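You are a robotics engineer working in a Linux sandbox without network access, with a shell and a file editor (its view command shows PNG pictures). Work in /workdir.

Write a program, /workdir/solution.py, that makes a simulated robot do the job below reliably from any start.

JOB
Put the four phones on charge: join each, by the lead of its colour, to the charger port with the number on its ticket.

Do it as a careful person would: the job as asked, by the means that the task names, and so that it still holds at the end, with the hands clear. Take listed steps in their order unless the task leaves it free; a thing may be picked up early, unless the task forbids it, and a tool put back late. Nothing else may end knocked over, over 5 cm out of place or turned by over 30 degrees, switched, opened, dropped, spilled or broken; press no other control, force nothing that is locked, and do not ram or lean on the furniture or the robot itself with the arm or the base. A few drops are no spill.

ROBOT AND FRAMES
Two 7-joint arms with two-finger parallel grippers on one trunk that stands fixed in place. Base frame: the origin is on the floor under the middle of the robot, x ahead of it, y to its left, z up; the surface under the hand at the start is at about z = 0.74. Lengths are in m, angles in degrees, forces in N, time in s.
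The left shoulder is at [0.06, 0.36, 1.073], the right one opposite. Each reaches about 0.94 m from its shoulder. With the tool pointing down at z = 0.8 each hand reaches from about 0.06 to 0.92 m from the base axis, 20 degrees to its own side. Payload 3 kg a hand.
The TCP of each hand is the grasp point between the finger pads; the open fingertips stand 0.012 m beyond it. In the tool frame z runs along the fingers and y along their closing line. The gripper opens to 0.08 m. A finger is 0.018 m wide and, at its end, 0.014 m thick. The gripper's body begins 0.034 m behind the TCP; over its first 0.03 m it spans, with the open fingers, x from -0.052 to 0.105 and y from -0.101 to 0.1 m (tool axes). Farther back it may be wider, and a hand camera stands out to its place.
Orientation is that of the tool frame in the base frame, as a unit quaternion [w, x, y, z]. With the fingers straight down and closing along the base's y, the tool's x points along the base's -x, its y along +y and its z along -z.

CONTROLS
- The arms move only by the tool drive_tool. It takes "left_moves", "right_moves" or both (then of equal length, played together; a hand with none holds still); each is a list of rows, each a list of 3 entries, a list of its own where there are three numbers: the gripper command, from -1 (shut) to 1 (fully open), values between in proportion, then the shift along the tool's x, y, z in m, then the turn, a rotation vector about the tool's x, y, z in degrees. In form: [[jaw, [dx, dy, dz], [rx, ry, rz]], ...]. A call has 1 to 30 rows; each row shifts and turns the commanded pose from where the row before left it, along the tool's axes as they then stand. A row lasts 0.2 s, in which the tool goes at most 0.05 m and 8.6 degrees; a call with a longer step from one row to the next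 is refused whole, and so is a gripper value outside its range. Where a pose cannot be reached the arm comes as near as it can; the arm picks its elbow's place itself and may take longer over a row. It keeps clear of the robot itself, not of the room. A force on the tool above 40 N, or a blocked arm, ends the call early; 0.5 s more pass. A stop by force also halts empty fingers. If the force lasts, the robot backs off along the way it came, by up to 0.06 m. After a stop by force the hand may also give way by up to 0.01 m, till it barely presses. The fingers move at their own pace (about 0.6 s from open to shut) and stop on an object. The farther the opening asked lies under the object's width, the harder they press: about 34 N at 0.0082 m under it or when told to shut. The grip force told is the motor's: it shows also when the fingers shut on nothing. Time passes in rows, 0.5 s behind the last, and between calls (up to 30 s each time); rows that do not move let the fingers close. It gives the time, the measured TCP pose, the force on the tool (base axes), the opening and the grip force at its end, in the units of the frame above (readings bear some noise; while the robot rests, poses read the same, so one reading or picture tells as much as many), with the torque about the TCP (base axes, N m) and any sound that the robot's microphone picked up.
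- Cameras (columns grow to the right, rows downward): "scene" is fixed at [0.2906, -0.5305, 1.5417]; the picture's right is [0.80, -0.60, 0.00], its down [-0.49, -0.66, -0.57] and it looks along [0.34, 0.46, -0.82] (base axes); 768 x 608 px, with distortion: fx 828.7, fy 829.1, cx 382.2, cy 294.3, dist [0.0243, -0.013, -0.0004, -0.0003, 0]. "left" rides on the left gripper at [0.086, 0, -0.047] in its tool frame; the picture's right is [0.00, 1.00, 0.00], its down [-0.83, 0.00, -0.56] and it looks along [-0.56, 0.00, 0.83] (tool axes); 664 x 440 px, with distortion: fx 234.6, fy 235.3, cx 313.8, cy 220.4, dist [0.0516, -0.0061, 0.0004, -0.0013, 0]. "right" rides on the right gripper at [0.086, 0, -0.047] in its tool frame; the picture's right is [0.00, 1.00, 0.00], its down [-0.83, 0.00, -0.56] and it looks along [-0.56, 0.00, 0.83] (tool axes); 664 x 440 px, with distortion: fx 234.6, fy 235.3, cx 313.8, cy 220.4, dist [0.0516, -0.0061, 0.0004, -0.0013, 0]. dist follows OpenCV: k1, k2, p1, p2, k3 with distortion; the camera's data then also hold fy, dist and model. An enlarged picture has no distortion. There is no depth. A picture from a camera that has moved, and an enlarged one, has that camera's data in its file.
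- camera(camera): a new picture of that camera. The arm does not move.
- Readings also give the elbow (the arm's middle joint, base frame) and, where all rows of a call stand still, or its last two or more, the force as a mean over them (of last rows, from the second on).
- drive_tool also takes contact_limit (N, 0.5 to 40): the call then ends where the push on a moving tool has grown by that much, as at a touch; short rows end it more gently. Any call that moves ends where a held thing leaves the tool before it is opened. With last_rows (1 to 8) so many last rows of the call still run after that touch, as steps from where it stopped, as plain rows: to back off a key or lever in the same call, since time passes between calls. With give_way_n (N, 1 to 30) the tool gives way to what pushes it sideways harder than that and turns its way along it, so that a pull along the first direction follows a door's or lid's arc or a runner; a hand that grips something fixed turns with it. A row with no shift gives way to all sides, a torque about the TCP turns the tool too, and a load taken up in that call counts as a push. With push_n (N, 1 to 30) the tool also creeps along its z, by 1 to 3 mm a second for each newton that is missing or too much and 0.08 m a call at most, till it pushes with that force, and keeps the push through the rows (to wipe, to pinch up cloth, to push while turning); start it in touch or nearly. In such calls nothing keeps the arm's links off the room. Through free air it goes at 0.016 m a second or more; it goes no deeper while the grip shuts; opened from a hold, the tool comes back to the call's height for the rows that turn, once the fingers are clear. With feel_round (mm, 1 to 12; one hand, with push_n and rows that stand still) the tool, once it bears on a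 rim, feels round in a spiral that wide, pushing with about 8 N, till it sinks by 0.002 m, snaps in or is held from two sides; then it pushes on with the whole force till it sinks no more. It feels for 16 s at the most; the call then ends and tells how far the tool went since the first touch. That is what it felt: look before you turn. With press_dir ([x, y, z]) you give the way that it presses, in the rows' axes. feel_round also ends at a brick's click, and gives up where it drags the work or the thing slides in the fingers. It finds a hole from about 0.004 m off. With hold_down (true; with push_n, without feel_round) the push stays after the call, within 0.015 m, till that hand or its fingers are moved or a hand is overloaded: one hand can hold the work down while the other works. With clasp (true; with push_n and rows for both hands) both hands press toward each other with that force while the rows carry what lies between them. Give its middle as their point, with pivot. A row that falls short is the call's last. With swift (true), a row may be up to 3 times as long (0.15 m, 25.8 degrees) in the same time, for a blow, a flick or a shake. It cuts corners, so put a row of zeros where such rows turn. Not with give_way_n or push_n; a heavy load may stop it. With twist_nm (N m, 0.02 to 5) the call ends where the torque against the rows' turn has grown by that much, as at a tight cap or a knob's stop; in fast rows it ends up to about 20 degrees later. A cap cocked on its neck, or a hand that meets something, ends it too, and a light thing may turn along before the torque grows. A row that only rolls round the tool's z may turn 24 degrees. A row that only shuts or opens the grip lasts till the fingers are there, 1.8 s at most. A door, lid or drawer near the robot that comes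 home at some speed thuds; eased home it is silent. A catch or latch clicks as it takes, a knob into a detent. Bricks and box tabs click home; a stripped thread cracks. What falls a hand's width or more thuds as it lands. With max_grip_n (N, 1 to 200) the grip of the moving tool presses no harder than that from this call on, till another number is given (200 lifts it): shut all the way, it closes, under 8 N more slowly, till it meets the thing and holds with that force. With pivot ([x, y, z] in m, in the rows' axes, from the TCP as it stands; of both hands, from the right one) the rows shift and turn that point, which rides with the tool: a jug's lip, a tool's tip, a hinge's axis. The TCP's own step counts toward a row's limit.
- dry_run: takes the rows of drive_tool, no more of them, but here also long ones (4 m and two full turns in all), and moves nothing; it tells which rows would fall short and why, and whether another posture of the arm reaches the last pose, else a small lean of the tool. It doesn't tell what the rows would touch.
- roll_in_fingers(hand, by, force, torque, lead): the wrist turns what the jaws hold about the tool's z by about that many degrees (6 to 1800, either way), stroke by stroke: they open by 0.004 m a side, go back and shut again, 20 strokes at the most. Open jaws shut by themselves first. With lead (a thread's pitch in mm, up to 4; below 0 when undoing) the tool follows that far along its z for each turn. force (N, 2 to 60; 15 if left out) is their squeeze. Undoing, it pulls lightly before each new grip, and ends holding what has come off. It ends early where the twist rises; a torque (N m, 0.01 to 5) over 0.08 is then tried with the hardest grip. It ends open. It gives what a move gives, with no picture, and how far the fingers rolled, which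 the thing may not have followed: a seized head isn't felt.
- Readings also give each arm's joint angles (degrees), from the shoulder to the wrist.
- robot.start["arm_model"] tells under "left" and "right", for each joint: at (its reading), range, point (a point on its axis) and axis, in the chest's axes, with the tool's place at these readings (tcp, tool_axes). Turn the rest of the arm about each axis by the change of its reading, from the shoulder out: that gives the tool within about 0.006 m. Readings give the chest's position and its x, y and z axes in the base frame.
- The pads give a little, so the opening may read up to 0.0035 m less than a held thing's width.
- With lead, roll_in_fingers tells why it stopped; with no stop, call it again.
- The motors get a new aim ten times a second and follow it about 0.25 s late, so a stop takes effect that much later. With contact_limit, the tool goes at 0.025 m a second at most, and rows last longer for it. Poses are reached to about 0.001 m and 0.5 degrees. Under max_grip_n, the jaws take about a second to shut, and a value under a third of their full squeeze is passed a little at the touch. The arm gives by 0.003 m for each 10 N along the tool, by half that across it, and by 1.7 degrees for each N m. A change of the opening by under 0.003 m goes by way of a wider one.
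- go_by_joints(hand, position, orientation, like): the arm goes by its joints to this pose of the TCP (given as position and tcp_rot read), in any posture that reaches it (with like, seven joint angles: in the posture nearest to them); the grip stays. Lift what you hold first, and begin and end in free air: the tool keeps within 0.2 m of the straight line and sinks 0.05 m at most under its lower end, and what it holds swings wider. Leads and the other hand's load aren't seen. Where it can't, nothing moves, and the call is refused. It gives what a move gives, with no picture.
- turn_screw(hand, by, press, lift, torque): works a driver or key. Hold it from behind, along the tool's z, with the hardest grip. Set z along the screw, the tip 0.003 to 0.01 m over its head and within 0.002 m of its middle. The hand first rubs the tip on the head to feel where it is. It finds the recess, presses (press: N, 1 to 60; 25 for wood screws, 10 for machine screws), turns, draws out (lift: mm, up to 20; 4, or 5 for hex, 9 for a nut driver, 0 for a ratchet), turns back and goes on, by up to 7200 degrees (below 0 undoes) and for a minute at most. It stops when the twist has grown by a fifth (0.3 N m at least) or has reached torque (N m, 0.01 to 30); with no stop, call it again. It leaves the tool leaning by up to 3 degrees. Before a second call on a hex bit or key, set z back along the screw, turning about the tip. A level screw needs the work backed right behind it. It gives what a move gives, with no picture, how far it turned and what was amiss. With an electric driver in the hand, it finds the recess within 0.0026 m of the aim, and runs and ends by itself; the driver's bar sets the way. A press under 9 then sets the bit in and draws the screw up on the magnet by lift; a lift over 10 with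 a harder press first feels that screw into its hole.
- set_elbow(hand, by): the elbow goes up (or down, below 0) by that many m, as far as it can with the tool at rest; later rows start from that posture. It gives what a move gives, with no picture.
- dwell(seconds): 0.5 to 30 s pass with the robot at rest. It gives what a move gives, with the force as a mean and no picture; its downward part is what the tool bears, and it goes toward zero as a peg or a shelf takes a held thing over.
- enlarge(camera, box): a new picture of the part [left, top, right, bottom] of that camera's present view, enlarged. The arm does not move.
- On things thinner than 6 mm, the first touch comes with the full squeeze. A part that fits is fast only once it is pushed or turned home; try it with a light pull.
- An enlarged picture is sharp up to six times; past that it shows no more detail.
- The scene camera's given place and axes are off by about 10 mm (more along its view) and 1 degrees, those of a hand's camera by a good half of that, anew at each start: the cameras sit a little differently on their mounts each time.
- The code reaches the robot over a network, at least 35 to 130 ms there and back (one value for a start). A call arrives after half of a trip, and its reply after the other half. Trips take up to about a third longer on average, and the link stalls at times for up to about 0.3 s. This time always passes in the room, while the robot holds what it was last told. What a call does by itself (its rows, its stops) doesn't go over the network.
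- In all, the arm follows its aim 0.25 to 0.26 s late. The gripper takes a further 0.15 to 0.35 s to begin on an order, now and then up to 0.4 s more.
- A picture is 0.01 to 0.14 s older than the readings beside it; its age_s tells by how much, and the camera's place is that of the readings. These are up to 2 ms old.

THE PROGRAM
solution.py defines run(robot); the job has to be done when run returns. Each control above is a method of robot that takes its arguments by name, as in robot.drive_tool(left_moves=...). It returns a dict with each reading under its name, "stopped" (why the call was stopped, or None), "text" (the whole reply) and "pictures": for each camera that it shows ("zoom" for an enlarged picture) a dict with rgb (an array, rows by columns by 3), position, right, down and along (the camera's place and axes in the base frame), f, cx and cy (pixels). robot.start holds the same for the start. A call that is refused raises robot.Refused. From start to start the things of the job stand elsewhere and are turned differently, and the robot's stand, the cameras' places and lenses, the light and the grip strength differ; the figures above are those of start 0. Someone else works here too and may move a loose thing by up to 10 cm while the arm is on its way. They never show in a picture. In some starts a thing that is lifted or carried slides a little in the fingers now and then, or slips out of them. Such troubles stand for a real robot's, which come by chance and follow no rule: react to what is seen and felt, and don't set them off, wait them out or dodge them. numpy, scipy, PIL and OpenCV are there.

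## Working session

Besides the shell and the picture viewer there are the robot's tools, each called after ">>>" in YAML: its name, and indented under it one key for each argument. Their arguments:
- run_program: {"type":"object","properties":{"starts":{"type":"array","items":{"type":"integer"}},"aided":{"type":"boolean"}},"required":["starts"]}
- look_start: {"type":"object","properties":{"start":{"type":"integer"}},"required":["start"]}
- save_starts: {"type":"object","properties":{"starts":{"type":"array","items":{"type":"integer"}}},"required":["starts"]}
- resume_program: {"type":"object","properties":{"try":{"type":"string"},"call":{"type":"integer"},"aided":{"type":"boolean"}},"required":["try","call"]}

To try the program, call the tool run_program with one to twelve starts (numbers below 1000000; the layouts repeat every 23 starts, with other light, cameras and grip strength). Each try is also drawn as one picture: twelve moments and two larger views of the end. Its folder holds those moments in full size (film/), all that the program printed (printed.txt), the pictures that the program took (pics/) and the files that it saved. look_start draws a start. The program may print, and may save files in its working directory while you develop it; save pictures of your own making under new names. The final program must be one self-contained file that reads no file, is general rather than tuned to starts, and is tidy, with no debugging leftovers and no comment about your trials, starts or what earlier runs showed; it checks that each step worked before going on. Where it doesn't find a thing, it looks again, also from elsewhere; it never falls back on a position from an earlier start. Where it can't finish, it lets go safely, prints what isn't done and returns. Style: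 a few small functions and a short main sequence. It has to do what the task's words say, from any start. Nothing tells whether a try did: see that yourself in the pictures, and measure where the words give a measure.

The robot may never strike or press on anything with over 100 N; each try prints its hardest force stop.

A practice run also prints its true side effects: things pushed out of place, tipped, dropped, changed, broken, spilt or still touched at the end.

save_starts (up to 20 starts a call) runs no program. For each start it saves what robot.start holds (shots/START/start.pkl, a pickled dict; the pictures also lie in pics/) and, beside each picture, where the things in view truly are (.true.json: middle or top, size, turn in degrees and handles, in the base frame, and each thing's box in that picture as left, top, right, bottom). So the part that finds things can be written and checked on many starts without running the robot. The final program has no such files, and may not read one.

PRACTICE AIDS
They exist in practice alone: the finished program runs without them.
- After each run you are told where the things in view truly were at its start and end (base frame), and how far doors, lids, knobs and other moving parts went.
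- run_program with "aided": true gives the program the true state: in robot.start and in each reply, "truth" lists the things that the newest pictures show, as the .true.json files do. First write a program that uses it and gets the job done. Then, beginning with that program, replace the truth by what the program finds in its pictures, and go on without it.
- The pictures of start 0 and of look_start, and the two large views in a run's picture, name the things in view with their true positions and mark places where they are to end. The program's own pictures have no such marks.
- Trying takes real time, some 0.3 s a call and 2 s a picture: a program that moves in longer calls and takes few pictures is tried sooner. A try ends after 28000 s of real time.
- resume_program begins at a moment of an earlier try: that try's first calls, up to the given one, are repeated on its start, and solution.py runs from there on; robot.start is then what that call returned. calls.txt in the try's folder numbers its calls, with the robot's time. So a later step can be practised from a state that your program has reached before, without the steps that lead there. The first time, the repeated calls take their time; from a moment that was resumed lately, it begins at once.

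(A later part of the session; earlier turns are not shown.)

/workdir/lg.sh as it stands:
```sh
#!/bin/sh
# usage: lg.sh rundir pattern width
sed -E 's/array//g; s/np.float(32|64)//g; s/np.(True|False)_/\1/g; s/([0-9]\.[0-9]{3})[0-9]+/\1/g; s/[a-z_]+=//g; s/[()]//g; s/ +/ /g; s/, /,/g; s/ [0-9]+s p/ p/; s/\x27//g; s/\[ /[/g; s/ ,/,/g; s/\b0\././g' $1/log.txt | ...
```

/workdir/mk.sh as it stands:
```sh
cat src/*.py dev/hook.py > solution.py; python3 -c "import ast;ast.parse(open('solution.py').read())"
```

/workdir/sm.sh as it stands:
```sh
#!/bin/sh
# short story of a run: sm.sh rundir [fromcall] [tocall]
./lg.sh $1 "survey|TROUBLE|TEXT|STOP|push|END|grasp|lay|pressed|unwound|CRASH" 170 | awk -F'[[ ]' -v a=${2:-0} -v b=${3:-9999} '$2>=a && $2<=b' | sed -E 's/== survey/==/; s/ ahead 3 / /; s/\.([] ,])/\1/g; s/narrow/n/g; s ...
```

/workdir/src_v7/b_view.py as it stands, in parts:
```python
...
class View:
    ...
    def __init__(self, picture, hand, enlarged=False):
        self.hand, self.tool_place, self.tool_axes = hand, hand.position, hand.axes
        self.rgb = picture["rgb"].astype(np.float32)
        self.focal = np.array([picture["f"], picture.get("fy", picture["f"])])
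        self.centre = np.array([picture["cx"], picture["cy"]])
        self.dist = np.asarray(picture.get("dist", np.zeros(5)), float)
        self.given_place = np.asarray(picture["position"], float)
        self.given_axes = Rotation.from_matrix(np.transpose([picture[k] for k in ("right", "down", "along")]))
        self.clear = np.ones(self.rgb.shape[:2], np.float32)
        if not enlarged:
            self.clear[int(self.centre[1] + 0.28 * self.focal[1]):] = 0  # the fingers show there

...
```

>>> run_program:
  starts: [115,116,118,120,125,130,131,132,133,134,135,136]

```text
start 115: the program ran to its end; ended at 778 s after 460 calls; force stops 0; side effects: none; picture: runs/025_start115/film.png
truly, at the start (base frame, m): red charging lead middle [0.615, 0.138, 0.742]; wide red plug middle [0.699, 0.113, 0.744], turned -126.0 degrees; narrow red plug middle [0.665, 0.068, 0.744], turned -126.0 degrees; yellow charging lead middle [0.597, -0.253, 0.743]; wide yellow plug middle [0.691, -0.256, 0.745], turned -111.0 degrees; narrow yellow plug middle [0.656, -0.311, 0.744], turned -113.0 degrees; blue charging lead middle [0.56, 0.287, 0.741]; wide blue plug middle [0.647, 0.289, 0.744], turned -107.0 degrees; narrow blue plug middle [0.63, 0.236, 0.744], turned -107.0 degrees; green charging lead middle [0.594, -0.16, 0.743]; wide green plug middle [0.632, -0.088, 0.744], turned -53.0 degrees; narrow green plug middle [0.688, -0.13, 0.744], turned -56.0 degrees
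truly, at the end (base frame, m): red charging lead middle [0.667, 0.12, 0.777]; wide red plug middle [0.747, -0.022, 0.786], turned -90.0 degrees; narrow red plug middle [0.747, 0.207, 0.786], turned 90.0 degrees; yellow charging lead middle [0.664, 0.055, 0.77]; wide yellow plug middle [0.747, -0.058, 0.786], turned -90.0 degrees; narrow yellow plug middle [0.747, 0.103, 0.786], turned 90.0 degrees; blue charging lead middle [0.669, -0.121, 0.768]; wide blue plug middle [0.747, 0.014, 0.786], turned 90.0 degrees; narrow blue plug middle [0.747, -0.183, 0.786], turned -90.0 degrees; green charging lead middle [0.667, -0.223, 0.771]; wide green plug middle [0.747, -0.094, 0.786], turned 90.0 degrees; narrow green plug middle [0.747, -0.287, 0.786], turned -90.0 degrees

start 116: the program ran to its end; ended at 860 s after 529 calls; force stops 0; side effects: none; picture: runs/025_start116/film.png
truly, at the start (base frame, m): red charging lead middle [0.616, -0.013, 0.743]; wide red plug middle [0.697, 0.02, 0.744], turned -87.0 degrees; narrow red plug middle [0.699, -0.035, 0.744], turned -87.0 degrees; yellow charging lead middle [0.561, -0.364, 0.741]; wide yellow plug middle [0.648, -0.36, 0.744], turned -107.0 degrees; narrow yellow plug middle [0.632, -0.413, 0.744], turned -106.0 degrees; blue charging lead middle [0.589, 0.124, 0.743]; wide blue plug middle [0.667, 0.164, 0.744], turned -83.0 degrees; narrow blue plug middle [0.673, 0.108, 0.745], turned -83.0 degrees; green charging lead middle [0.574, -0.213, 0.743]; wide green plug middle [0.665, -0.179, 0.744], turned -86.0 degrees; narrow green plug middle [0.653, -0.249, 0.744], turned -95.0 degrees
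truly, at the end (base frame, m): red charging lead middle [0.667, 0.069, 0.778]; narrow red plug middle [0.747, 0.156, 0.786], turned 90.0 degrees; yellow charging lead middle [0.664, 0.002, 0.771]; wide yellow plug middle [0.747, -0.108, 0.786], turned -90.0 degrees; narrow yellow plug middle [0.747, 0.053, 0.786], turned 90.0 degrees; blue charging lead middle [0.666, -0.169, 0.77]; wide blue plug middle [0.747, -0.036, 0.786], turned 89.0 degrees; narrow blue plug middle [0.747, -0.233, 0.786], turned -90.0 degrees; green charging lead middle [0.663, -0.271, 0.77]; wide green plug middle [0.747, -0.144, 0.786], turned 90.0 degrees; narrow green plug middle [0.747, -0.337, 0.786], turned -90.0 degrees

start 118: the program ran to its end; ended at 754 s after 458 calls; force stops 0; side effects: none; picture: runs/025_start118/film.png
truly, at the start (base frame, m): red charging lead middle [0.601, 0.048, 0.742]; wide red plug middle [0.684, 0.022, 0.744], turned -126.0 degrees; narrow red plug middle [0.651, -0.023, 0.744], turned -126.0 degrees; yellow charging lead middle [0.703, -0.458, 0.742]; wide yellow plug middle [0.759, -0.391, 0.744], turned -59.0 degrees; narrow yellow plug middle [0.788, -0.439, 0.744], turned -59.0 degrees; blue charging lead middle [0.632, 0.268, 0.742]; wide blue plug middle [0.717, 0.283, 0.744], turned -99.0 degrees; narrow blue plug middle [0.708, 0.227, 0.744], turned -99.0 degrees; green charging lead middle [0.619, -0.151, 0.742]; wide green plug middle [0.689, -0.099, 0.744], turned -72.0 degrees; narrow green plug middle [0.706, -0.152, 0.744], turned -72.0 degrees
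truly, at the end (base frame, m): red charging lead middle [0.667, 0.121, 0.779]; wide red plug middle [0.747, -0.023, 0.786], turned -90.0 degrees; narrow red plug middle [0.747, 0.206, 0.786], turned 90.0 degrees; yellow charging lead middle [0.665, 0.054, 0.77]; wide yellow plug middle [0.747, -0.058, 0.786], turned -90.0 degrees; narrow yellow plug middle [0.747, 0.102, 0.786], turned 90.0 degrees; blue charging lead middle [0.668, -0.12, 0.769]; wide blue plug middle [0.747, 0.013, 0.786], turned 90.0 degrees; narrow blue plug middle [0.747, -0.183, 0.786], turned -90.0 degrees; green charging lead middle [0.666, -0.223, 0.771]; wide green plug middle [0.747, -0.094, 0.786], turned 90.0 degrees; narrow green plug middle [0.747, -0.287, 0.786], turned -90.0 degrees

start 120: the program ran to its end; ended at 791 s after 495 calls; force stops 1, the hardest at 40 N; side effects: none; picture: runs/025_start120/film.png
truly, at the start (base frame, m): red charging lead middle [0.584, 0.022, 0.742]; wide red plug middle [0.671, 0.027, 0.744], turned -105.0 degrees; narrow red plug middle [0.656, -0.027, 0.744], turned -105.0 degrees; yellow charging lead middle [0.656, -0.312, 0.742]; wide yellow plug middle [0.73, -0.267, 0.744], turned -77.0 degrees; narrow yellow plug middle [0.742, -0.321, 0.744], turned -77.0 degrees; blue charging lead middle [0.718, 0.36, 0.742]; wide blue plug middle [0.802, 0.339, 0.744], turned -123.0 degrees; narrow blue plug middle [0.771, 0.292, 0.744], turned -123.0 degrees; green charging lead middle [0.618, -0.125, 0.742]; wide green plug middle [0.701, -0.086, 0.744], turned -108.0 degrees; narrow green plug middle [0.683, -0.139, 0.744], turned -108.0 degrees
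truly, at the end (base frame, m): red charging lead middle [0.667, 0.12, 0.779]; wide red plug middle [0.747, -0.022, 0.786], turned -90.0 degrees; narrow red plug middle [0.747, 0.207, 0.786], turned 90.0 degrees; yellow charging lead middle [0.665, 0.052, 0.77]; wide yellow plug middle [0.747, -0.058, 0.786], turned -90.0 degrees; narrow yellow plug middle [0.747, 0.103, 0.786], turned 90.0 degrees; blue charging lead middle [0.669, -0.121, 0.77]; wide blue plug middle [0.747, 0.014, 0.786], turned 90.0 degrees; narrow blue plug middle [0.747, -0.183, 0.786], turned -90.0 degrees; green charging lead middle [0.673, -0.236, 0.766]; wide green plug middle [0.747, -0.094, 0.786], turned 90.0 degrees; narrow green plug middle [0.747, -0.287, 0.786], turned -90.0 degrees

start 125: the program ran to its end; ended at 793 s after 481 calls; force stops 0; side effects: none; picture: runs/025_start125/film.png
truly, at the start (base frame, m): red charging lead middle [0.584, 0.087, 0.742]; wide red plug middle [0.67, 0.072, 0.744], turned -119.0 degrees; narrow red plug middle [0.643, 0.023, 0.744], turned -119.0 degrees; yellow charging lead middle [0.595, -0.285, 0.743]; wide yellow plug middle [0.689, -0.29, 0.748], turned -108.0 degrees; narrow yellow plug middle [0.658, -0.334, 0.744], turned -108.0 degrees; blue charging lead middle [0.556, 0.175, 0.742]; wide blue plug middle [0.614, 0.237, 0.744], turned -60.0 degrees; narrow blue plug middle [0.642, 0.194, 0.744], turned -62.0 degrees; green charging lead middle [0.664, -0.22, 0.742]; wide green plug middle [0.744, -0.185, 0.744], turned -85.0 degrees; narrow green plug middle [0.748, -0.241, 0.744], turned -85.0 degrees
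truly, at the end (base frame, m): red charging lead middle [0.667, 0.12, 0.778]; wide red plug middle [0.747, -0.022, 0.786], turned -90.0 degrees; narrow red plug middle [0.747, 0.207, 0.786], turned 90.0 degrees; yellow charging lead middle [0.66, 0.044, 0.772]; wide yellow plug middle [0.747, -0.058, 0.786], turned -90.0 degrees; narrow yellow plug middle [0.747, 0.103, 0.786], turned 90.0 degrees; blue charging lead middle [0.669, -0.121, 0.769]; wide blue plug middle [0.747, 0.014, 0.786], turned 90.0 degrees; narrow blue plug middle [0.747, -0.183, 0.786], turned -90.0 degrees; green charging lead middle [0.665, -0.221, 0.772]; wide green plug middle [0.747, -0.094, 0.786], turned 90.0 degrees; narrow green plug middle [0.747, -0.287, 0.785], turned -90.0 degrees
Trying again: the fingers came down on something.

start 130: the program ran to its end; ended at 791 s after 470 calls; force stops 0; side effects: none; picture: runs/025_start130/film.png
truly, at the start (base frame, m): red charging lead middle [0.597, 0.03, 0.742]; wide red plug middle [0.684, 0.033, 0.744], turned -107.0 degrees; narrow red plug middle [0.667, -0.02, 0.744], turned -107.0 degrees; yellow charging lead middle [0.664, -0.456, 0.742]; wide yellow plug middle [0.743, -0.419, 0.744], turned -84.0 degrees; narrow yellow plug middle [0.749, -0.475, 0.744], turned -84.0 degrees; blue charging lead middle [0.626, 0.237, 0.742]; wide blue plug middle [0.712, 0.223, 0.744], turned -118.0 degrees; narrow blue plug middle [0.685, 0.174, 0.744], turned -118.0 degrees; green charging lead middle [0.62, -0.249, 0.742]; wide green plug middle [0.701, -0.217, 0.744], turned -87.0 degrees; narrow green plug middle [0.703, -0.273, 0.744], turned -87.0 degrees
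truly, at the end (base frame, m): red charging lead middle [0.666, 0.069, 0.778]; wide red plug middle [0.747, -0.073, 0.785], turned -90.0 degrees; narrow red plug middle [0.747, 0.157, 0.786], turned 90.0 degrees; yellow charging lead middle [0.665, 0.003, 0.771]; wide yellow plug middle [0.747, -0.108, 0.786], turned -90.0 degrees; narrow yellow plug middle [0.747, 0.052, 0.786], turned 90.0 degrees; blue charging lead middle [0.67, -0.172, 0.769]; wide blue plug middle [0.747, -0.036, 0.786], turned 90.0 degrees; narrow blue plug middle [0.747, -0.233, 0.786], turned -90.0 degrees; green charging lead middle [0.666, -0.273, 0.771]; wide green plug middle [0.747, -0.144, 0.786], turned 90.0 degrees; narrow green plug middle [0.747, -0.337, 0.786], turned -90.0 degrees

start 131: the program ran to its end; ended at 847 s after 498 calls; force stops 0; side effects: none; picture: runs/025_start131/film.png
truly, at the start (base frame, m): red charging lead middle [0.579, 0.01, 0.743]; wide red plug middle [0.643, 0.065, 0.744], turned -69.0 degrees; narrow red plug middle [0.665, 0.017, 0.745], turned -67.0 degrees; yellow charging lead middle [0.628, -0.324, 0.742]; wide yellow plug middle [0.711, -0.349, 0.744], turned -126.0 degrees; narrow yellow plug middle [0.678, -0.395, 0.744], turned -126.0 degrees; blue charging lead middle [0.62, 0.235, 0.742]; wide blue plug middle [0.7, 0.269, 0.744], turned -86.0 degrees; narrow blue plug middle [0.704, 0.213, 0.744], turned -86.0 degrees; green charging lead middle [0.63, -0.078, 0.743]; wide green plug middle [0.715, -0.097, 0.744], turned -120.0 degrees; narrow green plug middle [0.685, -0.145, 0.744], turned -121.0 degrees
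truly, at the end (base frame, m): red charging lead middle [0.663, 0.122, 0.776]; narrow red plug middle [0.747, 0.206, 0.786], turned 90.0 degrees; yellow charging lead middle [0.664, 0.053, 0.771]; narrow yellow plug middle [0.747, 0.102, 0.785], turned 90.0 degrees; blue charging lead middle [0.67, -0.123, 0.769]; wide blue plug middle [0.747, 0.013, 0.786], turned 90.0 degrees; narrow blue plug middle [0.747, -0.183, 0.786], turned -90.0 degrees; green charging lead middle [0.661, -0.221, 0.772]; wide green plug middle [0.747, -0.094, 0.786], turned 90.0 degrees; narrow green plug middle [0.747, -0.288, 0.786], turned -90.0 degrees

start 132: the program ran to its end; ended at 764 s after 452 calls; force stops 0; side effects: none; picture: runs/025_start132/film.png
truly, at the start (base frame, m): red charging lead middle [0.613, 0.03, 0.742]; wide red plug middle [0.683, 0.08, 0.744], turned -73.0 degrees; narrow red plug middle [0.699, 0.027, 0.744], turned -74.0 degrees; yellow charging lead middle [0.595, -0.428, 0.742]; wide yellow plug middle [0.681, -0.42, 0.744], turned -104.0 degrees; narrow yellow plug middle [0.668, -0.474, 0.744], turned -104.0 degrees; blue charging lead middle [0.642, 0.219, 0.742]; wide blue plug middle [0.729, 0.211, 0.744], turned -114.0 degrees; narrow blue plug middle [0.705, 0.16, 0.744], turned -114.0 degrees; green charging lead middle [0.591, -0.131, 0.743]; wide green plug middle [0.677, -0.116, 0.744], turned -99.0 degrees; narrow green plug middle [0.667, -0.172, 0.744], turned -99.0 degrees
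truly, at the end (base frame, m): red charging lead middle [0.666, 0.069, 0.775]; wide red plug middle [0.747, -0.073, 0.786], turned -90.0 degrees; narrow red plug middle [0.747, 0.157, 0.786], turned 90.0 degrees; yellow charging lead middle [0.664, 0.003, 0.771]; wide yellow plug middle [0.747, -0.108, 0.786], turned -90.0 degrees; narrow yellow plug middle [0.747, 0.052, 0.786], turned 90.0 degrees; blue charging lead middle [0.668, -0.17, 0.769]; wide blue plug middle [0.747, -0.037, 0.786], turned 90.0 degrees; narrow blue plug middle [0.747, -0.233, 0.786], turned -90.0 degrees; green charging lead middle [0.666, -0.273, 0.771]; wide green plug middle [0.747, -0.144, 0.786], turned 90.0 degrees; narrow green plug middle [0.747, -0.337, 0.786], turned -90.0 degrees

start 133: the program ran to its end; ended at 753 s after 476 calls; force stops 0; side effects: none; picture: runs/025_start133/film.png
truly, at the start (base frame, m): red charging lead middle [0.624, 0.093, 0.742]; wide red plug middle [0.693, 0.146, 0.744], turned -72.0 degrees; narrow red plug middle [0.71, 0.092, 0.744], turned -72.0 degrees; yellow charging lead middle [0.547, -0.319, 0.739]; wide yellow plug middle [0.623, -0.277, 0.744], turned -81.0 degrees; narrow yellow plug middle [0.632, -0.333, 0.744], turned -81.0 degrees; blue charging lead middle [0.71, 0.312, 0.742]; wide blue plug middle [0.788, 0.351, 0.744], turned -82.0 degrees; narrow blue plug middle [0.795, 0.296, 0.744], turned -82.0 degrees; green charging lead middle [0.58, -0.107, 0.742]; wide green plug middle [0.661, -0.077, 0.744], turned -88.0 degrees; narrow green plug middle [0.662, -0.133, 0.744], turned -88.0 degrees
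truly, at the end (base frame, m): red charging lead middle [0.667, 0.12, 0.778]; wide red plug middle [0.747, -0.023, 0.786], turned -90.0 degrees; narrow red plug middle [0.747, 0.206, 0.786], turned 90.0 degrees; yellow charging lead middle [0.665, 0.053, 0.771]; wide yellow plug middle [0.747, -0.058, 0.786], turned -90.0 degrees; narrow yellow plug middle [0.747, 0.102, 0.786], turned 90.0 degrees; blue charging lead middle [0.669, -0.122, 0.769]; wide blue plug middle [0.747, 0.014, 0.786], turned 90.0 degrees; narrow blue plug middle [0.747, -0.183, 0.786], turned -90.0 degrees; green charging lead middle [0.666, -0.223, 0.771]; wide green plug middle [0.747, -0.094, 0.786], turned 90.0 degrees; narrow green plug middle [0.747, -0.287, 0.786], turned -90.0 degrees

start 134: the program ran to its end; ended at 1018 s after 590 calls; force stops 0; side effects: none; picture: runs/025_start134/film.png
truly, at the start (base frame, m): red charging lead middle [0.587, -0.072, 0.742]; wide red plug middle [0.657, -0.021, 0.744], turned -73.0 degrees; narrow red plug middle [0.673, -0.075, 0.744], turned -73.0 degrees; yellow charging lead middle [0.625, -0.382, 0.742]; wide yellow plug middle [0.718, -0.392, 0.744], turned -122.0 degrees; narrow yellow plug middle [0.689, -0.439, 0.744], turned -122.0 degrees; blue charging lead middle [0.558, 0.153, 0.741]; wide blue plug middle [0.606, 0.226, 0.744], turned -52.0 degrees; narrow blue plug middle [0.64, 0.181, 0.744], turned -52.0 degrees; green charging lead middle [0.615, -0.23, 0.742]; wide green plug middle [0.698, -0.254, 0.744], turned -124.0 degrees; narrow green plug middle [0.667, -0.3, 0.744], turned -124.0 degrees
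truly, at the end (base frame, m): red charging lead middle [0.668, 0.022, 0.771]; wide red plug middle [0.747, -0.122, 0.786], turned -90.0 degrees; narrow red plug middle [0.747, 0.107, 0.786], turned 90.0 degrees; yellow charging lead middle [0.663, -0.047, 0.767]; wide yellow plug middle [0.747, -0.158, 0.786], turned -90.0 degrees; narrow yellow plug middle [0.747, 0.003, 0.786], turned 90.0 degrees; blue charging lead middle [0.659, -0.178, 0.76]; wide blue plug middle [0.747, -0.086, 0.786], turned -90.0 degrees; narrow blue plug middle [0.747, -0.283, 0.786], turned -90.0 degrees; green charging lead middle [0.665, -0.322, 0.771]; wide green plug middle [0.747, -0.194, 0.786], turned 90.0 degrees; narrow green plug middle [0.747, -0.387, 0.786], turned -90.0 degrees; case middle [0.7, 0.855, 0.761], turned -90.0 degrees

start 135: the program ran to its end; ended at 742 s after 460 calls; force stops 0; side effects: none; picture: runs/025_start135/film.png
truly, at the start (base frame, m): red charging lead middle [0.646, 0.03, 0.745]; wide red plug middle [0.725, 0.11, 0.744], turned -58.0 degrees; narrow red plug middle [0.749, 0.063, 0.744], turned -57.0 degrees; yellow charging lead middle [0.691, -0.377, 0.742]; wide yellow plug middle [0.777, -0.391, 0.744], turned -118.0 degrees; narrow yellow plug middle [0.751, -0.44, 0.744], turned -118.0 degrees; blue charging lead middle [0.537, 0.207, 0.737]; wide blue plug middle [0.591, 0.275, 0.744], turned -57.0 degrees; narrow blue plug middle [0.621, 0.228, 0.744], turned -57.0 degrees; green charging lead middle [0.634, -0.023, 0.742]; wide green plug middle [0.711, 0.017, 0.744], turned -82.0 degrees; narrow green plug middle [0.719, -0.039, 0.744], turned -82.0 degrees
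truly, at the end (base frame, m): red charging lead middle [0.65, 0.109, 0.771]; wide red plug middle [0.747, -0.023, 0.786], turned -90.0 degrees; narrow red plug middle [0.747, 0.206, 0.786], turned 90.0 degrees; yellow charging lead middle [0.665, 0.054, 0.771]; wide yellow plug middle [0.747, -0.058, 0.786], turned -91.0 degrees; narrow yellow plug middle [0.747, 0.102, 0.786], turned 90.0 degrees; blue charging lead middle [0.67, -0.123, 0.768]; wide blue plug middle [0.747, 0.014, 0.786], turned 89.0 degrees; narrow blue plug middle [0.747, -0.183, 0.786], turned -90.0 degrees; green charging lead middle [0.666, -0.223, 0.771]; wide green plug middle [0.747, -0.094, 0.786], turned 90.0 degrees; narrow green plug middle [0.747, -0.287, 0.786], turned -90.0 degrees

start 136: the program ran to its end; ended at 777 s after 466 calls; force stops 0; side effects: none; picture: runs/025_start136/film.png
truly, at the start (base frame, m): red charging lead middle [0.645, 0.149, 0.742]; wide red plug middle [0.727, 0.175, 0.744], turned -91.0 degrees; narrow red plug middle [0.726, 0.12, 0.744], turned -91.0 degrees; yellow charging lead middle [0.55, -0.367, 0.74]; wide yellow plug middle [0.612, -0.307, 0.745], turned -66.0 degrees; narrow yellow plug middle [0.636, -0.359, 0.744], turned -65.0 degrees; blue charging lead middle [0.617, 0.285, 0.743]; wide blue plug middle [0.704, 0.291, 0.744], turned -104.0 degrees; narrow blue plug middle [0.689, 0.237, 0.745], turned -105.0 degrees; green charging lead middle [0.643, -0.24, 0.742]; wide green plug middle [0.715, -0.192, 0.744], turned -75.0 degrees; narrow green plug middle [0.729, -0.246, 0.744], turned -75.0 degrees
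truly, at the end (base frame, m): red charging lead middle [0.668, 0.121, 0.777]; wide red plug middle [0.747, -0.023, 0.786], turned -90.0 degrees; narrow red plug middle [0.747, 0.207, 0.786], turned 90.0 degrees; yellow charging lead middle [0.665, 0.054, 0.771]; wide yellow plug middle [0.747, -0.058, 0.786], turned -90.0 degrees; narrow yellow plug middle [0.747, 0.102, 0.786], turned 90.0 degrees; blue charging lead middle [0.668, -0.12, 0.771]; wide blue plug middle [0.747, 0.014, 0.786], turned 90.0 degrees; narrow blue plug middle [0.747, -0.183, 0.786], turned -90.0 degrees; green charging lead middle [0.666, -0.223, 0.771]; wide green plug middle [0.747, -0.094, 0.786], turned 90.0 degrees; narrow green plug middle [0.747, -0.287, 0.786], turned -90.0 degrees
```

```bash
cd /workdir; cat > dev/endpics.py <<'E'
import sys,glob,cv2,numpy as np
rows=[]
for d in sys.argv[1:]:
    fs=sorted(glob.glob(f'runs/{d.replace("_","_start")}/pics/*.png'))[-8:]
    ims=[cv2.imread(fs[k])[::-1,::-1][60:400,82:582].copy() for k in (1,4,6)]
    cv2.putText(ims[0],d,(5,20),0,.7,(0,0,255),2); rows.append(np.hstack(ims))
cv2.imwrite('dev/g.png',np.vstack(rows))
E
python dev/endpics.py 025_116 025_131 025_134; cat runs/025_start120/printed.txt; grep -n -i "force\|stop" runs/025_start120/calls.txt | head
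```

```text
(no output)
```

View /workdir/dev/g.png

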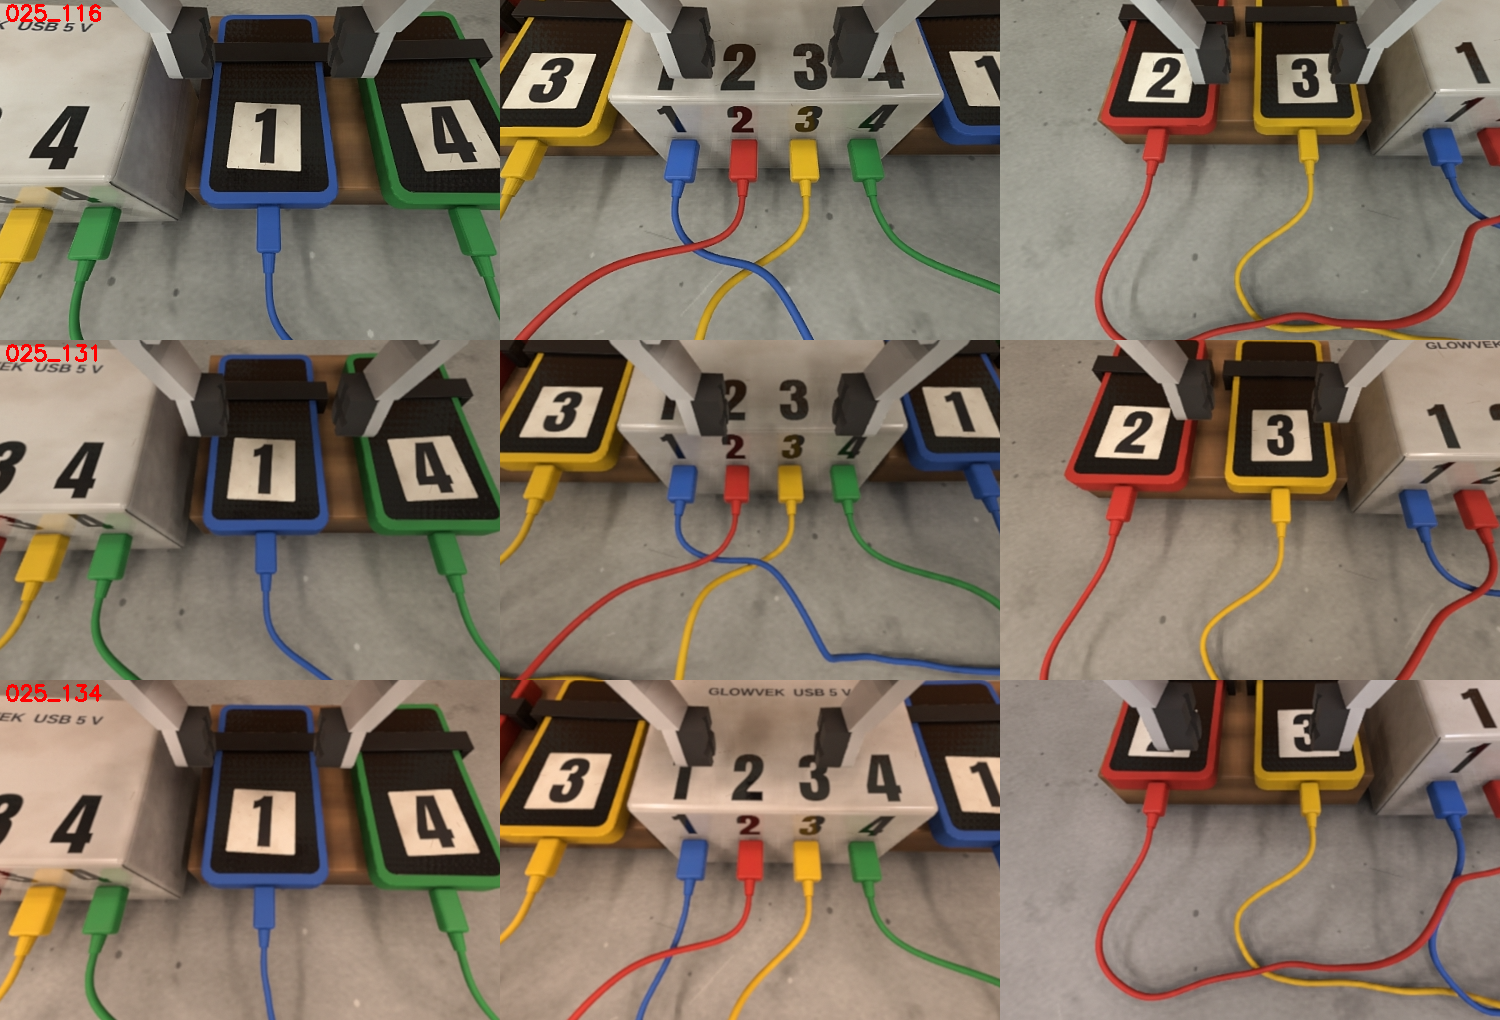

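```bash
cd /workdir && cp solution.py final_v7.py && sh mk.sh
```

```text
(no output)
```

>>> run_program:
  starts: [120,134,116,125]
  aided: true

```text
start 120: the program ran to its end; ended at 793 s after 481 calls; force stops 0; side effects: none; picture: runs/026_start120/film.png
truly, at the start (base frame, m): red charging lead middle [0.584, 0.022, 0.742]; wide red plug middle [0.671, 0.027, 0.744], turned -105.0 degrees; narrow red plug middle [0.656, -0.027, 0.744], turned -105.0 degrees; yellow charging lead middle [0.656, -0.312, 0.742]; wide yellow plug middle [0.73, -0.267, 0.744], turned -77.0 degrees; narrow yellow plug middle [0.742, -0.321, 0.744], turned -77.0 degrees; blue charging lead middle [0.718, 0.36, 0.742]; wide blue plug middle [0.802, 0.339, 0.744], turned -123.0 degrees; narrow blue plug middle [0.771, 0.292, 0.744], turned -123.0 degrees; green charging lead middle [0.618, -0.125, 0.742]; wide green plug middle [0.701, -0.086, 0.744], turned -108.0 degrees; narrow green plug middle [0.683, -0.139, 0.744], turned -108.0 degrees
truly, at the end (base frame, m): red charging lead middle [0.667, 0.12, 0.777]; wide red plug middle [0.747, -0.022, 0.786], turned -90.0 degrees; narrow red plug middle [0.747, 0.207, 0.786], turned 90.0 degrees; yellow charging lead middle [0.665, 0.054, 0.77]; wide yellow plug middle [0.747, -0.058, 0.786], turned -90.0 degrees; narrow yellow plug middle [0.747, 0.103, 0.786], turned 90.0 degrees; blue charging lead middle [0.669, -0.12, 0.769]; wide blue plug middle [0.747, 0.014, 0.786], turned 90.0 degrees; narrow blue plug middle [0.747, -0.183, 0.786], turned -90.0 degrees; green charging lead middle [0.674, -0.236, 0.767]; wide green plug middle [0.747, -0.094, 0.786], turned 90.0 degrees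; narrow green plug middle [0.747, -0.287, 0.786], turned -90.0 degrees

start 134: the program ran to its end; ended at 959 s after 542 calls; force stops 0; side effects: none; picture: runs/026_start134/film.png
truly, at the start (base frame, m): red charging lead middle [0.587, -0.072, 0.742]; wide red plug middle [0.657, -0.021, 0.744], turned -73.0 degrees; narrow red plug middle [0.673, -0.075, 0.744], turned -73.0 degrees; yellow charging lead middle [0.625, -0.382, 0.742]; wide yellow plug middle [0.718, -0.392, 0.744], turned -122.0 degrees; narrow yellow plug middle [0.689, -0.439, 0.744], turned -122.0 degrees; blue charging lead middle [0.558, 0.153, 0.741]; wide blue plug middle [0.606, 0.226, 0.744], turned -52.0 degrees; narrow blue plug middle [0.64, 0.181, 0.744], turned -52.0 degrees; green charging lead middle [0.615, -0.23, 0.742]; wide green plug middle [0.698, -0.254, 0.744], turned -124.0 degrees; narrow green plug middle [0.667, -0.3, 0.744], turned -124.0 degrees
truly, at the end (base frame, m): red charging lead middle [0.668, 0.023, 0.771]; wide red plug middle [0.747, -0.122, 0.786], turned -90.0 degrees; narrow red plug middle [0.747, 0.107, 0.786], turned 90.0 degrees; yellow charging lead middle [0.663, -0.047, 0.767]; wide yellow plug middle [0.747, -0.158, 0.786], turned -90.0 degrees; narrow yellow plug middle [0.747, 0.003, 0.786], turned 90.0 degrees; blue charging lead middle [0.659, -0.178, 0.761]; wide blue plug middle [0.747, -0.086, 0.786], turned -90.0 degrees; narrow blue plug middle [0.747, -0.283, 0.786], turned -90.0 degrees; green charging lead middle [0.666, -0.322, 0.771]; wide green plug middle [0.747, -0.194, 0.786], turned 90.0 degrees; narrow green plug middle [0.747, -0.387, 0.786], turned -90.0 degrees; case middle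 [0.7, 0.855, 0.761], turned -90.0 degrees

start 116: the program ran to its end; ended at 939 s after 574 calls; force stops 0; side effects: none; picture: runs/026_start116/film.png
truly, at the start (base frame, m): red charging lead middle [0.616, -0.013, 0.743]; wide red plug middle [0.697, 0.02, 0.744], turned -87.0 degrees; narrow red plug middle [0.699, -0.035, 0.744], turned -87.0 degrees; yellow charging lead middle [0.561, -0.364, 0.741]; wide yellow plug middle [0.648, -0.36, 0.744], turned -107.0 degrees; narrow yellow plug middle [0.632, -0.413, 0.744], turned -106.0 degrees; blue charging lead middle [0.589, 0.124, 0.743]; wide blue plug middle [0.667, 0.164, 0.744], turned -83.0 degrees; narrow blue plug middle [0.673, 0.108, 0.745], turned -83.0 degrees; green charging lead middle [0.574, -0.213, 0.743]; wide green plug middle [0.665, -0.179, 0.744], turned -86.0 degrees; narrow green plug middle [0.653, -0.249, 0.744], turned -95.0 degrees
truly, at the end (base frame, m): red charging lead middle [0.667, 0.072, 0.775]; narrow red plug middle [0.747, 0.157, 0.786], turned 90.0 degrees; yellow charging lead middle [0.667, 0.002, 0.76]; wide yellow plug middle [0.747, -0.108, 0.785], turned -90.0 degrees; narrow yellow plug middle [0.747, 0.053, 0.786], turned 90.0 degrees; blue charging lead middle [0.66, -0.134, 0.756]; wide blue plug middle [0.747, -0.036, 0.786], turned -90.0 degrees; narrow blue plug middle [0.747, -0.233, 0.786], turned -90.0 degrees; green charging lead middle [0.666, -0.273, 0.771]; wide green plug middle [0.747, -0.144, 0.786], turned 90.0 degrees; narrow green plug middle [0.747, -0.337, 0.786], turned -90.0 degrees
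Trying again: the fingers came down on something.
Trying again: the left arm did not get where it was sent (stopped in row 6 (left hand): the held thing left the tool; the commanded pose is now the measured one).

start 125: the program ran to its end; ended at 785 s after 466 calls; force stops 0; side effects: none; picture: runs/026_start125/film.png
truly, at the start (base frame, m): red charging lead middle [0.584, 0.087, 0.742]; wide red plug middle [0.67, 0.072, 0.744], turned -119.0 degrees; narrow red plug middle [0.643, 0.023, 0.744], turned -119.0 degrees; yellow charging lead middle [0.595, -0.285, 0.743]; wide yellow plug middle [0.689, -0.29, 0.748], turned -108.0 degrees; narrow yellow plug middle [0.658, -0.334, 0.744], turned -108.0 degrees; blue charging lead middle [0.556, 0.175, 0.742]; wide blue plug middle [0.614, 0.237, 0.744], turned -60.0 degrees; narrow blue plug middle [0.642, 0.194, 0.744], turned -62.0 degrees; green charging lead middle [0.664, -0.22, 0.742]; wide green plug middle [0.744, -0.185, 0.744], turned -85.0 degrees; narrow green plug middle [0.748, -0.241, 0.744], turned -85.0 degrees
truly, at the end (base frame, m): red charging lead middle [0.667, 0.12, 0.777]; wide red plug middle [0.747, -0.022, 0.786], turned -90.0 degrees; narrow red plug middle [0.747, 0.207, 0.786], turned 90.0 degrees; yellow charging lead middle [0.664, 0.054, 0.77]; wide yellow plug middle [0.747, -0.058, 0.786], turned -90.0 degrees; narrow yellow plug middle [0.747, 0.103, 0.786], turned 90.0 degrees; blue charging lead middle [0.669, -0.12, 0.769]; wide blue plug middle [0.747, 0.014, 0.786], turned 90.0 degrees; narrow blue plug middle [0.747, -0.183, 0.786], turned -90.0 degrees; green charging lead middle [0.665, -0.221, 0.772]; wide green plug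 middle [0.747, -0.094, 0.786], turned 90.0 degrees; narrow green plug middle [0.747, -0.287, 0.786], turned -90.0 degrees
```

```bash
cd /workdir && for s in 120 134 116 125; do ./sm.sh runs/026_start$s; done; python - <<'E'
for d in ('025_start120',):
    L=[l.split() for l in open(f'/workdir/runs/{d}/calls.txt') if l[0].isdigit()]
    out='';t0=0
    for l in L:
        n,t,c=int(l[0]),float(l[1]),l[3]
        if n>70:
            if c=='go_by_joints': out+=' J'
            elif c=='camera': out+=f'\n[{n}]'
            elif c=='enlarge': out+=' Z'
            elif c=='dwell': out+=' w'
            else: out+=f' {t-t0:.1f}'
        t0=t
    print('\n'.join(x for x in out.split('\n') if len(x)>50))
E
```

```text
[70 p21] == blue 0 [w,[42,380],-32,.17,n,[13,332],-32,.19] | l 2 [-32 17] | lay aside [-98 477]
[102 p24] == red 0 [w,[-89,68],-15,.14,n,[-102,13],-16,.15] | l 0 [-15 10] | lay aside [-98 288]
[133 p27] == yellow 0 [w,[-29,-226],12,.19,n,[-15,-280],14,.21] | r 0 [12 10] | lay aside [-98 -477]
[163 p30] == green 0 [w,[-59,-46],-20,.19,n,[-76,-99],-16,.23] | r 0 [-20 10] | lay aside [-98 -268]
[194 p33] == yellow 0 [w,[-95,-424],-18,.15,n,[-64,-490],-38,.16] | r 0 [-16 10] | Ln [-88 179] | IN
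[227 p37] == yellow 0 [n,[-88,184],42,.18] | l 0 [42 10] | IN
[260 p41] == blue 0 [w,[-101,410],-21,.15,n,[-76,543],24,.15] | l 0 [-21 10] | Ln [-88 -139] | IN
[295 p45] == blue 0 [n,[-88,-132],-34,.18] | r 0 [-36 10] | IN
[324 p49] == red 0 [w,[-89,340],-26,.14,n,[-61,260],-36,.17] | l 0 [-26 10] | Ln [-88 239] | IN
[358 p53] == red 0 [n,[-80,249],48,.17] | l 0 [46 10] | IN
[389 p57] == green 0 [w,[-89,-323],26,.2,n,[-73,-228],57,.22] | r 0 [29 10] | Ln [-88 -249] | IN
[423 p61] == green 0 [n,[-91,-235],-68,.23] | r 2 [-69 17] | IN | END 8 set


[70 p21] == blue 0 [w,[-154,366],40,.14,n,[-119,322],39,.16] | l 0 [38 10] | lay aside [-98 477]
[99 p24] == red 0 [w,[-102,119],18,.15,n,[-85,66],16,.17] | l 2 [18 17] | lay aside [-98 288]
[129 p27] == yellow 0 [w,[-40,-252],-30,.19,n,[-70,-299],-32,.19] | r 5 [-32 10 4] | lay aside [-98 -477]
[158 p30] == green 0 [w,[-61,-113],-33,.21,n,[-92,-161],-38,.24] | r 5 [-34 24] | lay aside [-98 -288]
[187 p33] == yellow 0 [w,[-96,-422],-20,.13,n,[-63,-493],-42,.14] | r 0 [-18 10] | Ln [-88 179] | IN
[220 p37] == yellow 0 [n,[-87,170],48,.19] | l 0 [48 10] | IN
[249 p41] == blue 0 [w,[-93,407],-26,.16,n,[-70,535],16,.17] | l 0 [-26 10] | Ln [-98 -129] | lay [-117 -10]
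[281 p45] == blue 0 [w,[-113,-8],-6,.16,n,[-103,-124],-34,.2] | r 0 [-8 10] | Ln [-79 -149] | IN
[315 p49] == blue 0 [n,[-66,-115],-63,.22] | r 47 [-21] ahead 44 False | lay [-117 -129]
[339 p52] == blue 1 [n,[-124,-130],-46,.22] | r 0 [-46 10] | IN
[368 p56] == red 0 [w,[-93,344],-20,.16,n,[-60,263],-34,.19] | l 2 [-20 17] | Ln [-88 238] | lay [-69 387]
[400 p60] == red 0 [w,[-69,388],2,.16,n,[-89,279],-20,.19] | l 2 [- 17] | Ln [-117 228] | IN
[433 p64] == red 0 [n,[-111,238],48,.18] | l 0 [48 10] | IN
[460 p68] == green 0 [w,[-98,-357],-24,.21,n,[-78,-220],22,.24] | r 0 [-24 10] | Ln [-88 -248] | IN
[493 p72] == green 0 [n,[-89,-256],-38,.22] | r 0 [-36 10] | IN | END 8 set


[70 p21] == blue 0 [w,[-92,253],6,.15,n,[-85,197],8,.17] | l 0 [6 10] | lay aside [-98 477]
[99 p24] == red 0 [w,[-106,240],27,.14,n,[-51,63],-51,.16] | l 0 [27 10] | lay aside [-98 288]
[127 p27] == yellow 0 [w,[-111,-270],-16,.15,n,[-127,-323],-15,.16] | r 0 [-16 10] | lay aside [-98 -477]
[159 p30] == green 0 [w,[-95,-89],6,.16,n,[-107,-159],-3,.18] | r 0 [5 10] | lay aside [-98 -268]
[188 p33] == yellow 0 [w,[-93,-423],-20,.14,n,[-63,-485],-34,.14] | r 0 [-18 10] | Ln [-88 179] | IN
[224 p37] == yellow 0 [n,[-82,184],36,.19] | l 0 [36 10] | IN
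[251 p41] == blue 0 [w,[-97,407],-21,.16,n,[-70,534],18,.17] | l 0 [-24 10] | Ln [-88 -139] | lay [-117 10]
[285 p45] == blue 0 [w,[-114,10],4,.12,n,[-85,-141],-32,.16] | r 0 [5 10] | TROUBLE came down on something
[303 p48] == blue 1 [w,[-114,10],4,.12,n,[-85,-141],-34,.16] | r 31 [27 24 4] ahead 9 | Ln [-117 -139] | IN
[337 p52] == blue 0 [n,[-99,-112],-58,.16] | r 0 [-58 10] | IN
[369 p56] == red 0 [w,[-90,340],-42,.14,n,[-55,272],-44,.17] | l 0 [-40 10] | Ln [-107 229] | lay [-69 388]
[401 p60] == red 0 [w,[-67,389],0,.14,n,[-95,267],-27,.18] | l 0 [- 10] | Ln [-79 229] | IN
[436 p64] == red 0 [n,[-70,239],39,.17] | l 8 [40 3 -4] | STOPPED stopped in row 6 left hand: the held thing left the tool; the commanded pose is now the measured one | TROUBLE the left arm did not ge
[458 p67] == red 1 [n,[-67,238],48,.17] | l 5 [50 10 -4] | IN
[488 p71] == green 0 [w,[-97,-340],-27,.16,n,[-73,-202],20,.18] | r 0 [-25 10] | Ln [-88 -249] | IN
[522 p75] == green 0 [n,[-86,-250],-32,.17] | r 0 [-32 10] | IN | END 8 set


[70 p21] == blue 0 [w,[-146,277],32,.15,n,[-117,235],28,.16] | l 0 [32 10] | lay aside [-98 477]
[99 p24] == red 0 [w,[-89,112],-30,.14,n,[-115,62],-28,.16] | l 0 [-28 10] | lay aside [-98 288]
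[129 p27] == yellow 0 [w,[-69,-250],-18,.18,n,[-101,-295],-20,.18] | r 44 [-11] ahead 28 False | lay aside [-98 -477]
[159 p30] == green 0 [w,[-15,-144],8,.16,n,[-10,-201],3,.19] | r 5 [6 24] | lay aside [-98 -288]
[191 p33] == yellow 0 [w,[-37,-473],52,.18,n,[-102,-541],51,.18] | r 0 [54 10] | Ln [-88 179] | IN
[228 p37] == yellow 0 [n,[-81,179],42,.19] | l 0 [44 10] | IN
[257 p41] == blue 0 [w,[-96,408],-16,.16,n,[-74,530],16,.16] | l 0 [-19 10] | Ln [-88 -139] | IN
[290 p45] == blue 0 [n,[-94,-139],-38,.17] | r 0 [-38 10] | IN
[317 p49] == red 0 [w,[-91,336],-39,.17,n,[-61,262],-44,.18] | l 0 [-38 10] | Ln [-88 239] | IN
[352 p53] == red 0 [n,[-83,247],51,.18] | l 0 [51 10] | IN
[382 p57] == green 0 [w,[-101,-375],-33,.22,n,[-94,-226],26,.2] | r 0 [-33 10] | Ln [-88 -249] | IN
[415 p61] == green 0 [n,[-91,-248],-32,.21] | r 0 [-32 10] | IN | END 8 set

[74] 4.0 1.2 0.8 0.8 0.8 2.1 1.2 1.8 6.6 1.6 w 6.6 3.0 0.9 1.8 1.6 1.2 1.0 1.1 1.4 1.2 J w
[105] 3.8 1.1 0.8 0.8 0.8 0.7 2.2 1.4 1.8 6.6 1.8 w 6.6 3.0 0.8 1.8 1.8 1.5 0.9 1.2 1.4 1.2 J w
[137] 3.6 2.2 0.8 0.7 0.8 0.8 2.2 1.2 1.7 6.7 3.7 w 6.6 3.1 0.8 1.8 1.6 1.6 1.1 1.2 1.4 1.2 J w
[169] 4.2 1.2 0.8 0.8 2.2 1.0 1.7 6.6 1.8 w 6.8 2.9 0.8 1.8 1.6 1.2 1.0 1.1 1.4 1.2 J w
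[199] 3.7 1.4 0.8 0.7 0.8 0.8 2.4 1.4 2.0 6.8 6.6 1.2 w 6.6 2.8 1.6 w Z 1.7 0.8 1.2 0.7 0.8 0.8 0.8 2.8 1.2 0.9 1.4 1.0 1.2 J w
[240] 5.1 1.2 0.8 0.8 0.7 0.8 2.2 1.2 1.8 2.8 w Z 1.6 1.2 0.8 2.9 1.5 1.0 1.2 1.1 1.2 J w
[271] 3.9 1.4 0.9 0.8 0.8 2.1 1.2 2.1 6.7 6.3 w 6.6 2.9 1.7 w Z 2.2 0.8 1.1 0.8 0.8 0.8 0.8 0.8 2.9 1.2 1.0 1.0 1.0 1.9 J w
[311] 4.6 1.2 0.8 0.8 0.8 2.1 1.2 1.8 2.6 w Z 1.6 1.2 0.8 0.8 0.7 0.8 0.8 3.0 1.5 1.0 1.2 1.0 1.3 J w
[345] 5.1 1.3 0.8 0.8 2.2 1.2 1.9 6.6 1.0 w 7.3 2.8 1.6 w Z 1.7 1.2 0.8 0.9 2.8 1.2 1.0 1.1 1.0 1.2 J w
[380] 3.9 2.0 0.7 0.8 2.2 1.2 1.8 3.0 w Z 1.7 1.2 0.7 0.8 0.8 2.9 1.1 1.0 1.4 1.0 1.2 J w
[411] 4.1 2.0 0.8 0.7 2.2 1.2 1.8 6.6 0.8 w 6.6 2.8 2.4 w Z 2.4 1.2 0.8 0.7 0.8 2.8 1.2 1.0 1.0 1.0 1.1 J w
[447] 4.7 1.2 0.8 0.8 0.8 2.2 0.9 1.8 3.6 w Z 1.6 1.2 0.8 0.8 2.8 1.5 1.1 1.2 1.0 1.5 w
```

```bash
cd /workdir && grep -H "STOPPED" runs/0[12]*_start*/log.txt | grep -v "held thing" | cut -c6-190; f() { awk -F'[[ ]' -v a=$2 -v b=$3 '$2>=a && $2<=b' runs/026_start$1/log.txt | grep -E "hold|gripped|push|TROUBLE|STOP|down" | sed -E 's/np.float64//g; s/array//g; s/np.float32//g' | cut -c1-160; echo; }; f 116 251 303; f 116 369 401; f 134 249 281; f 134 368 400; awk '$1>=289 && $1<=297' runs/026_start116/trace.txt | cut -c1-190
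```

```text
012_start0/log.txt:[724 1036s p131] STOPPED stopped in row 1 (right hand): the force on the tool passed its limit at 40 N (the readings are from after the stop); the commanded pose is n
012_start0/log.txt:[857 1236s p154] STOPPED stopped in row 5 (right hand): the force on the tool passed its limit at 40 N (the readings are from after the stop); the commanded pose is n
012_start2/log.txt:[547 730s p120] STOPPED stopped in row 1 (right hand): the force on the tool passed its limit at 40 N (the readings are from after the stop); the commanded pose is no
012_start2/log.txt:[671 914s p141] STOPPED stopped in row 1 (right hand): the force on the tool passed its limit at 40 N (the readings are from after the stop); the commanded pose is no
012_start2/log.txt:[738 1005s p153] STOPPED stopped in row 1 (right hand): the force on the tool passed its limit at 50 N (the readings are from after the stop); the commanded pose is n
012_start2/log.txt:[981 1352s p202] STOPPED stopped in row 6 (right hand): the force on the tool passed its limit at 40 N (the readings are from after the stop); the commanded pose is n
014_start0/log.txt:[459 649s p84] STOPPED stopped in row 1 (right hand): the force on the tool passed its limit at 40 N (the readings are from after the stop); the commanded pose is now
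014_start0/log.txt:[503 712s p94] STOPPED stopped in row 1 (right hand): the force on the tool passed its limit at 40 N (the readings are from after the stop); the commanded pose is now
014_start0/log.txt:[518 734s p96] STOPPED stopped in row 1 (right hand): the force on the tool passed its limit at 40 N (the readings are from after the stop); the commanded pose is now
014_start1/log.txt:[133 187s p30] STOPPED stopped in row 1 (right hand): the force on the tool passed its limit at 40 N (the readings are from after the stop); the commanded pose is now
014_start2/log.txt:[123 169s p28] STOPPED stopped in row 5 (right hand): the force on the tool passed its limit at 40 N (the readings are from after the stop); the commanded pose is now
017_start10/log.txt:[209 325s p40] STOPPED stopped in row 4 (right hand): the force on the tool passed its limit at 40 N (the readings are from after the stop); the commanded pose is no
020_start5/log.txt:[376 674s p58] STOPPED stopped in row 8 (right hand): the force on the tool passed its limit at 40 N (the readings are from after the stop); the commanded pose is now
[261 452s p42] down [-0.5557 -0.3678 -0.6131] [ 0.9 -0.6 1.1] False
[262 453s p42] gripped 0.0153 [-0.1 0.2 0.5]
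[271 484s p43] hold [-3.0975 8.0149 -2.7919] from [-3.1519 11.4011 10. ] 2.121 ('TRUE', ([-5.501 , -0.2702, 10.3158]), 77, 180.0)
[294 516s p46] down [ 1.4681 -0.9011 7.0289] [ 1. -0.2 1.7] True
[294 516s p46] TROUBLE the fingers came down on something

[377 641s p57] down [-1.0343 -0.0016 0.1869] [ 0.6 -0.6 0.2] False
[378 642s p57] gripped 0.015 [-0.5 0. 0.6]
[387 668s p58] hold [-2.975 10.88 2.0148] from [-3.1519 11.4011 10. ] 0.6649 ('TRUE', ([-3.9384, 0. , 12.8097]), 71, 0.0)

[257 471s p42] down [0.5885 1.0114 0.6624] [-0.1 -0.2 0.5] False
[258 472s p42] gripped 0.0151 [-0.2 1. 0. ]
[267 503s p43] hold [-3.055 11.8616 8.0042] from [-3.1519 11.4011 10. ] 0.05103 ('TRUE', ([-2.1181, 0.4261, 12.1372]), 63, 180.0)

[376 679s p57] down [ 0.6351 -0.9726 -0.064 ] [-0.1 -0.5 -0.1] False
[377 680s p57] gripped 0.0149 [ 0.4 0.5 -0.3]
[386 706s p58] hold [-2.8677 12.8474 16.0494] from [-2.889 12.8115 17. ] 0.009267 ('TRUE', ([-0.9991, -0.4231, 12.4993]), 54, 0.0)

290 right n4 jaw -0.43 d [68.8  0.9 12.1] lim None -> [0.6398, -0.0803, 0.8439] F [1.0, 0.1, 0.3] w 0.0229 J [ 25  31   1 114  -9  26  29] 
291 right n3 jaw -0.43 d [10.1  0.1 59. ] lim None -> [0.6387, -0.0788, 0.7853] F [0.4, 1.1, 0.9] w 0.0228 J [ 26  39   0 112 -10  21  30] 
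292 right n2 jaw -0.43 d [ 2.1 -1.4 20.2] lim None -> [0.6412, -0.0805, 0.7663] F [0.8, 0.5, 2.4] w 0.0228 J [ 26  41   0 110 -10  19  30] 
293 right n1 jaw -0.43 d [0.8 0.4 0.8] lim None -> [0.6409, -0.0807, 0.7647] F [-0.6, 0.1, 1.4] w 0.0228 J [ 26  42   0 110 -10  19  30] 
294 right n8 jaw -0.43 d [ 2.5  0.6 10.4] lim 5 -> [0.6417, -0.081, 0.7611] F [1.0, -0.2, 1.7] w 0.0228 J [ 26  42  -1 110 -10  18  30] stopped in row 6 (right hand): the force on the tool c
295 right n3 jaw -0.43 d [-14.7   0.3 -82. ] lim None -> [0.6427, -0.0802, 0.8437] F [-0.2, -0.7, 0.5] w 0.0229 J [ 25  32   0 112  -9  27  29] 
296 right n3 jaw -0.43 d [-14.6  -0.2 -84.4] lim None -> [0.6416, -0.0806, 0.9287] F [-0.7, 0.5, -0.3] w 0.0229 J [ 25  22   2 113  -7  36  27] 
```

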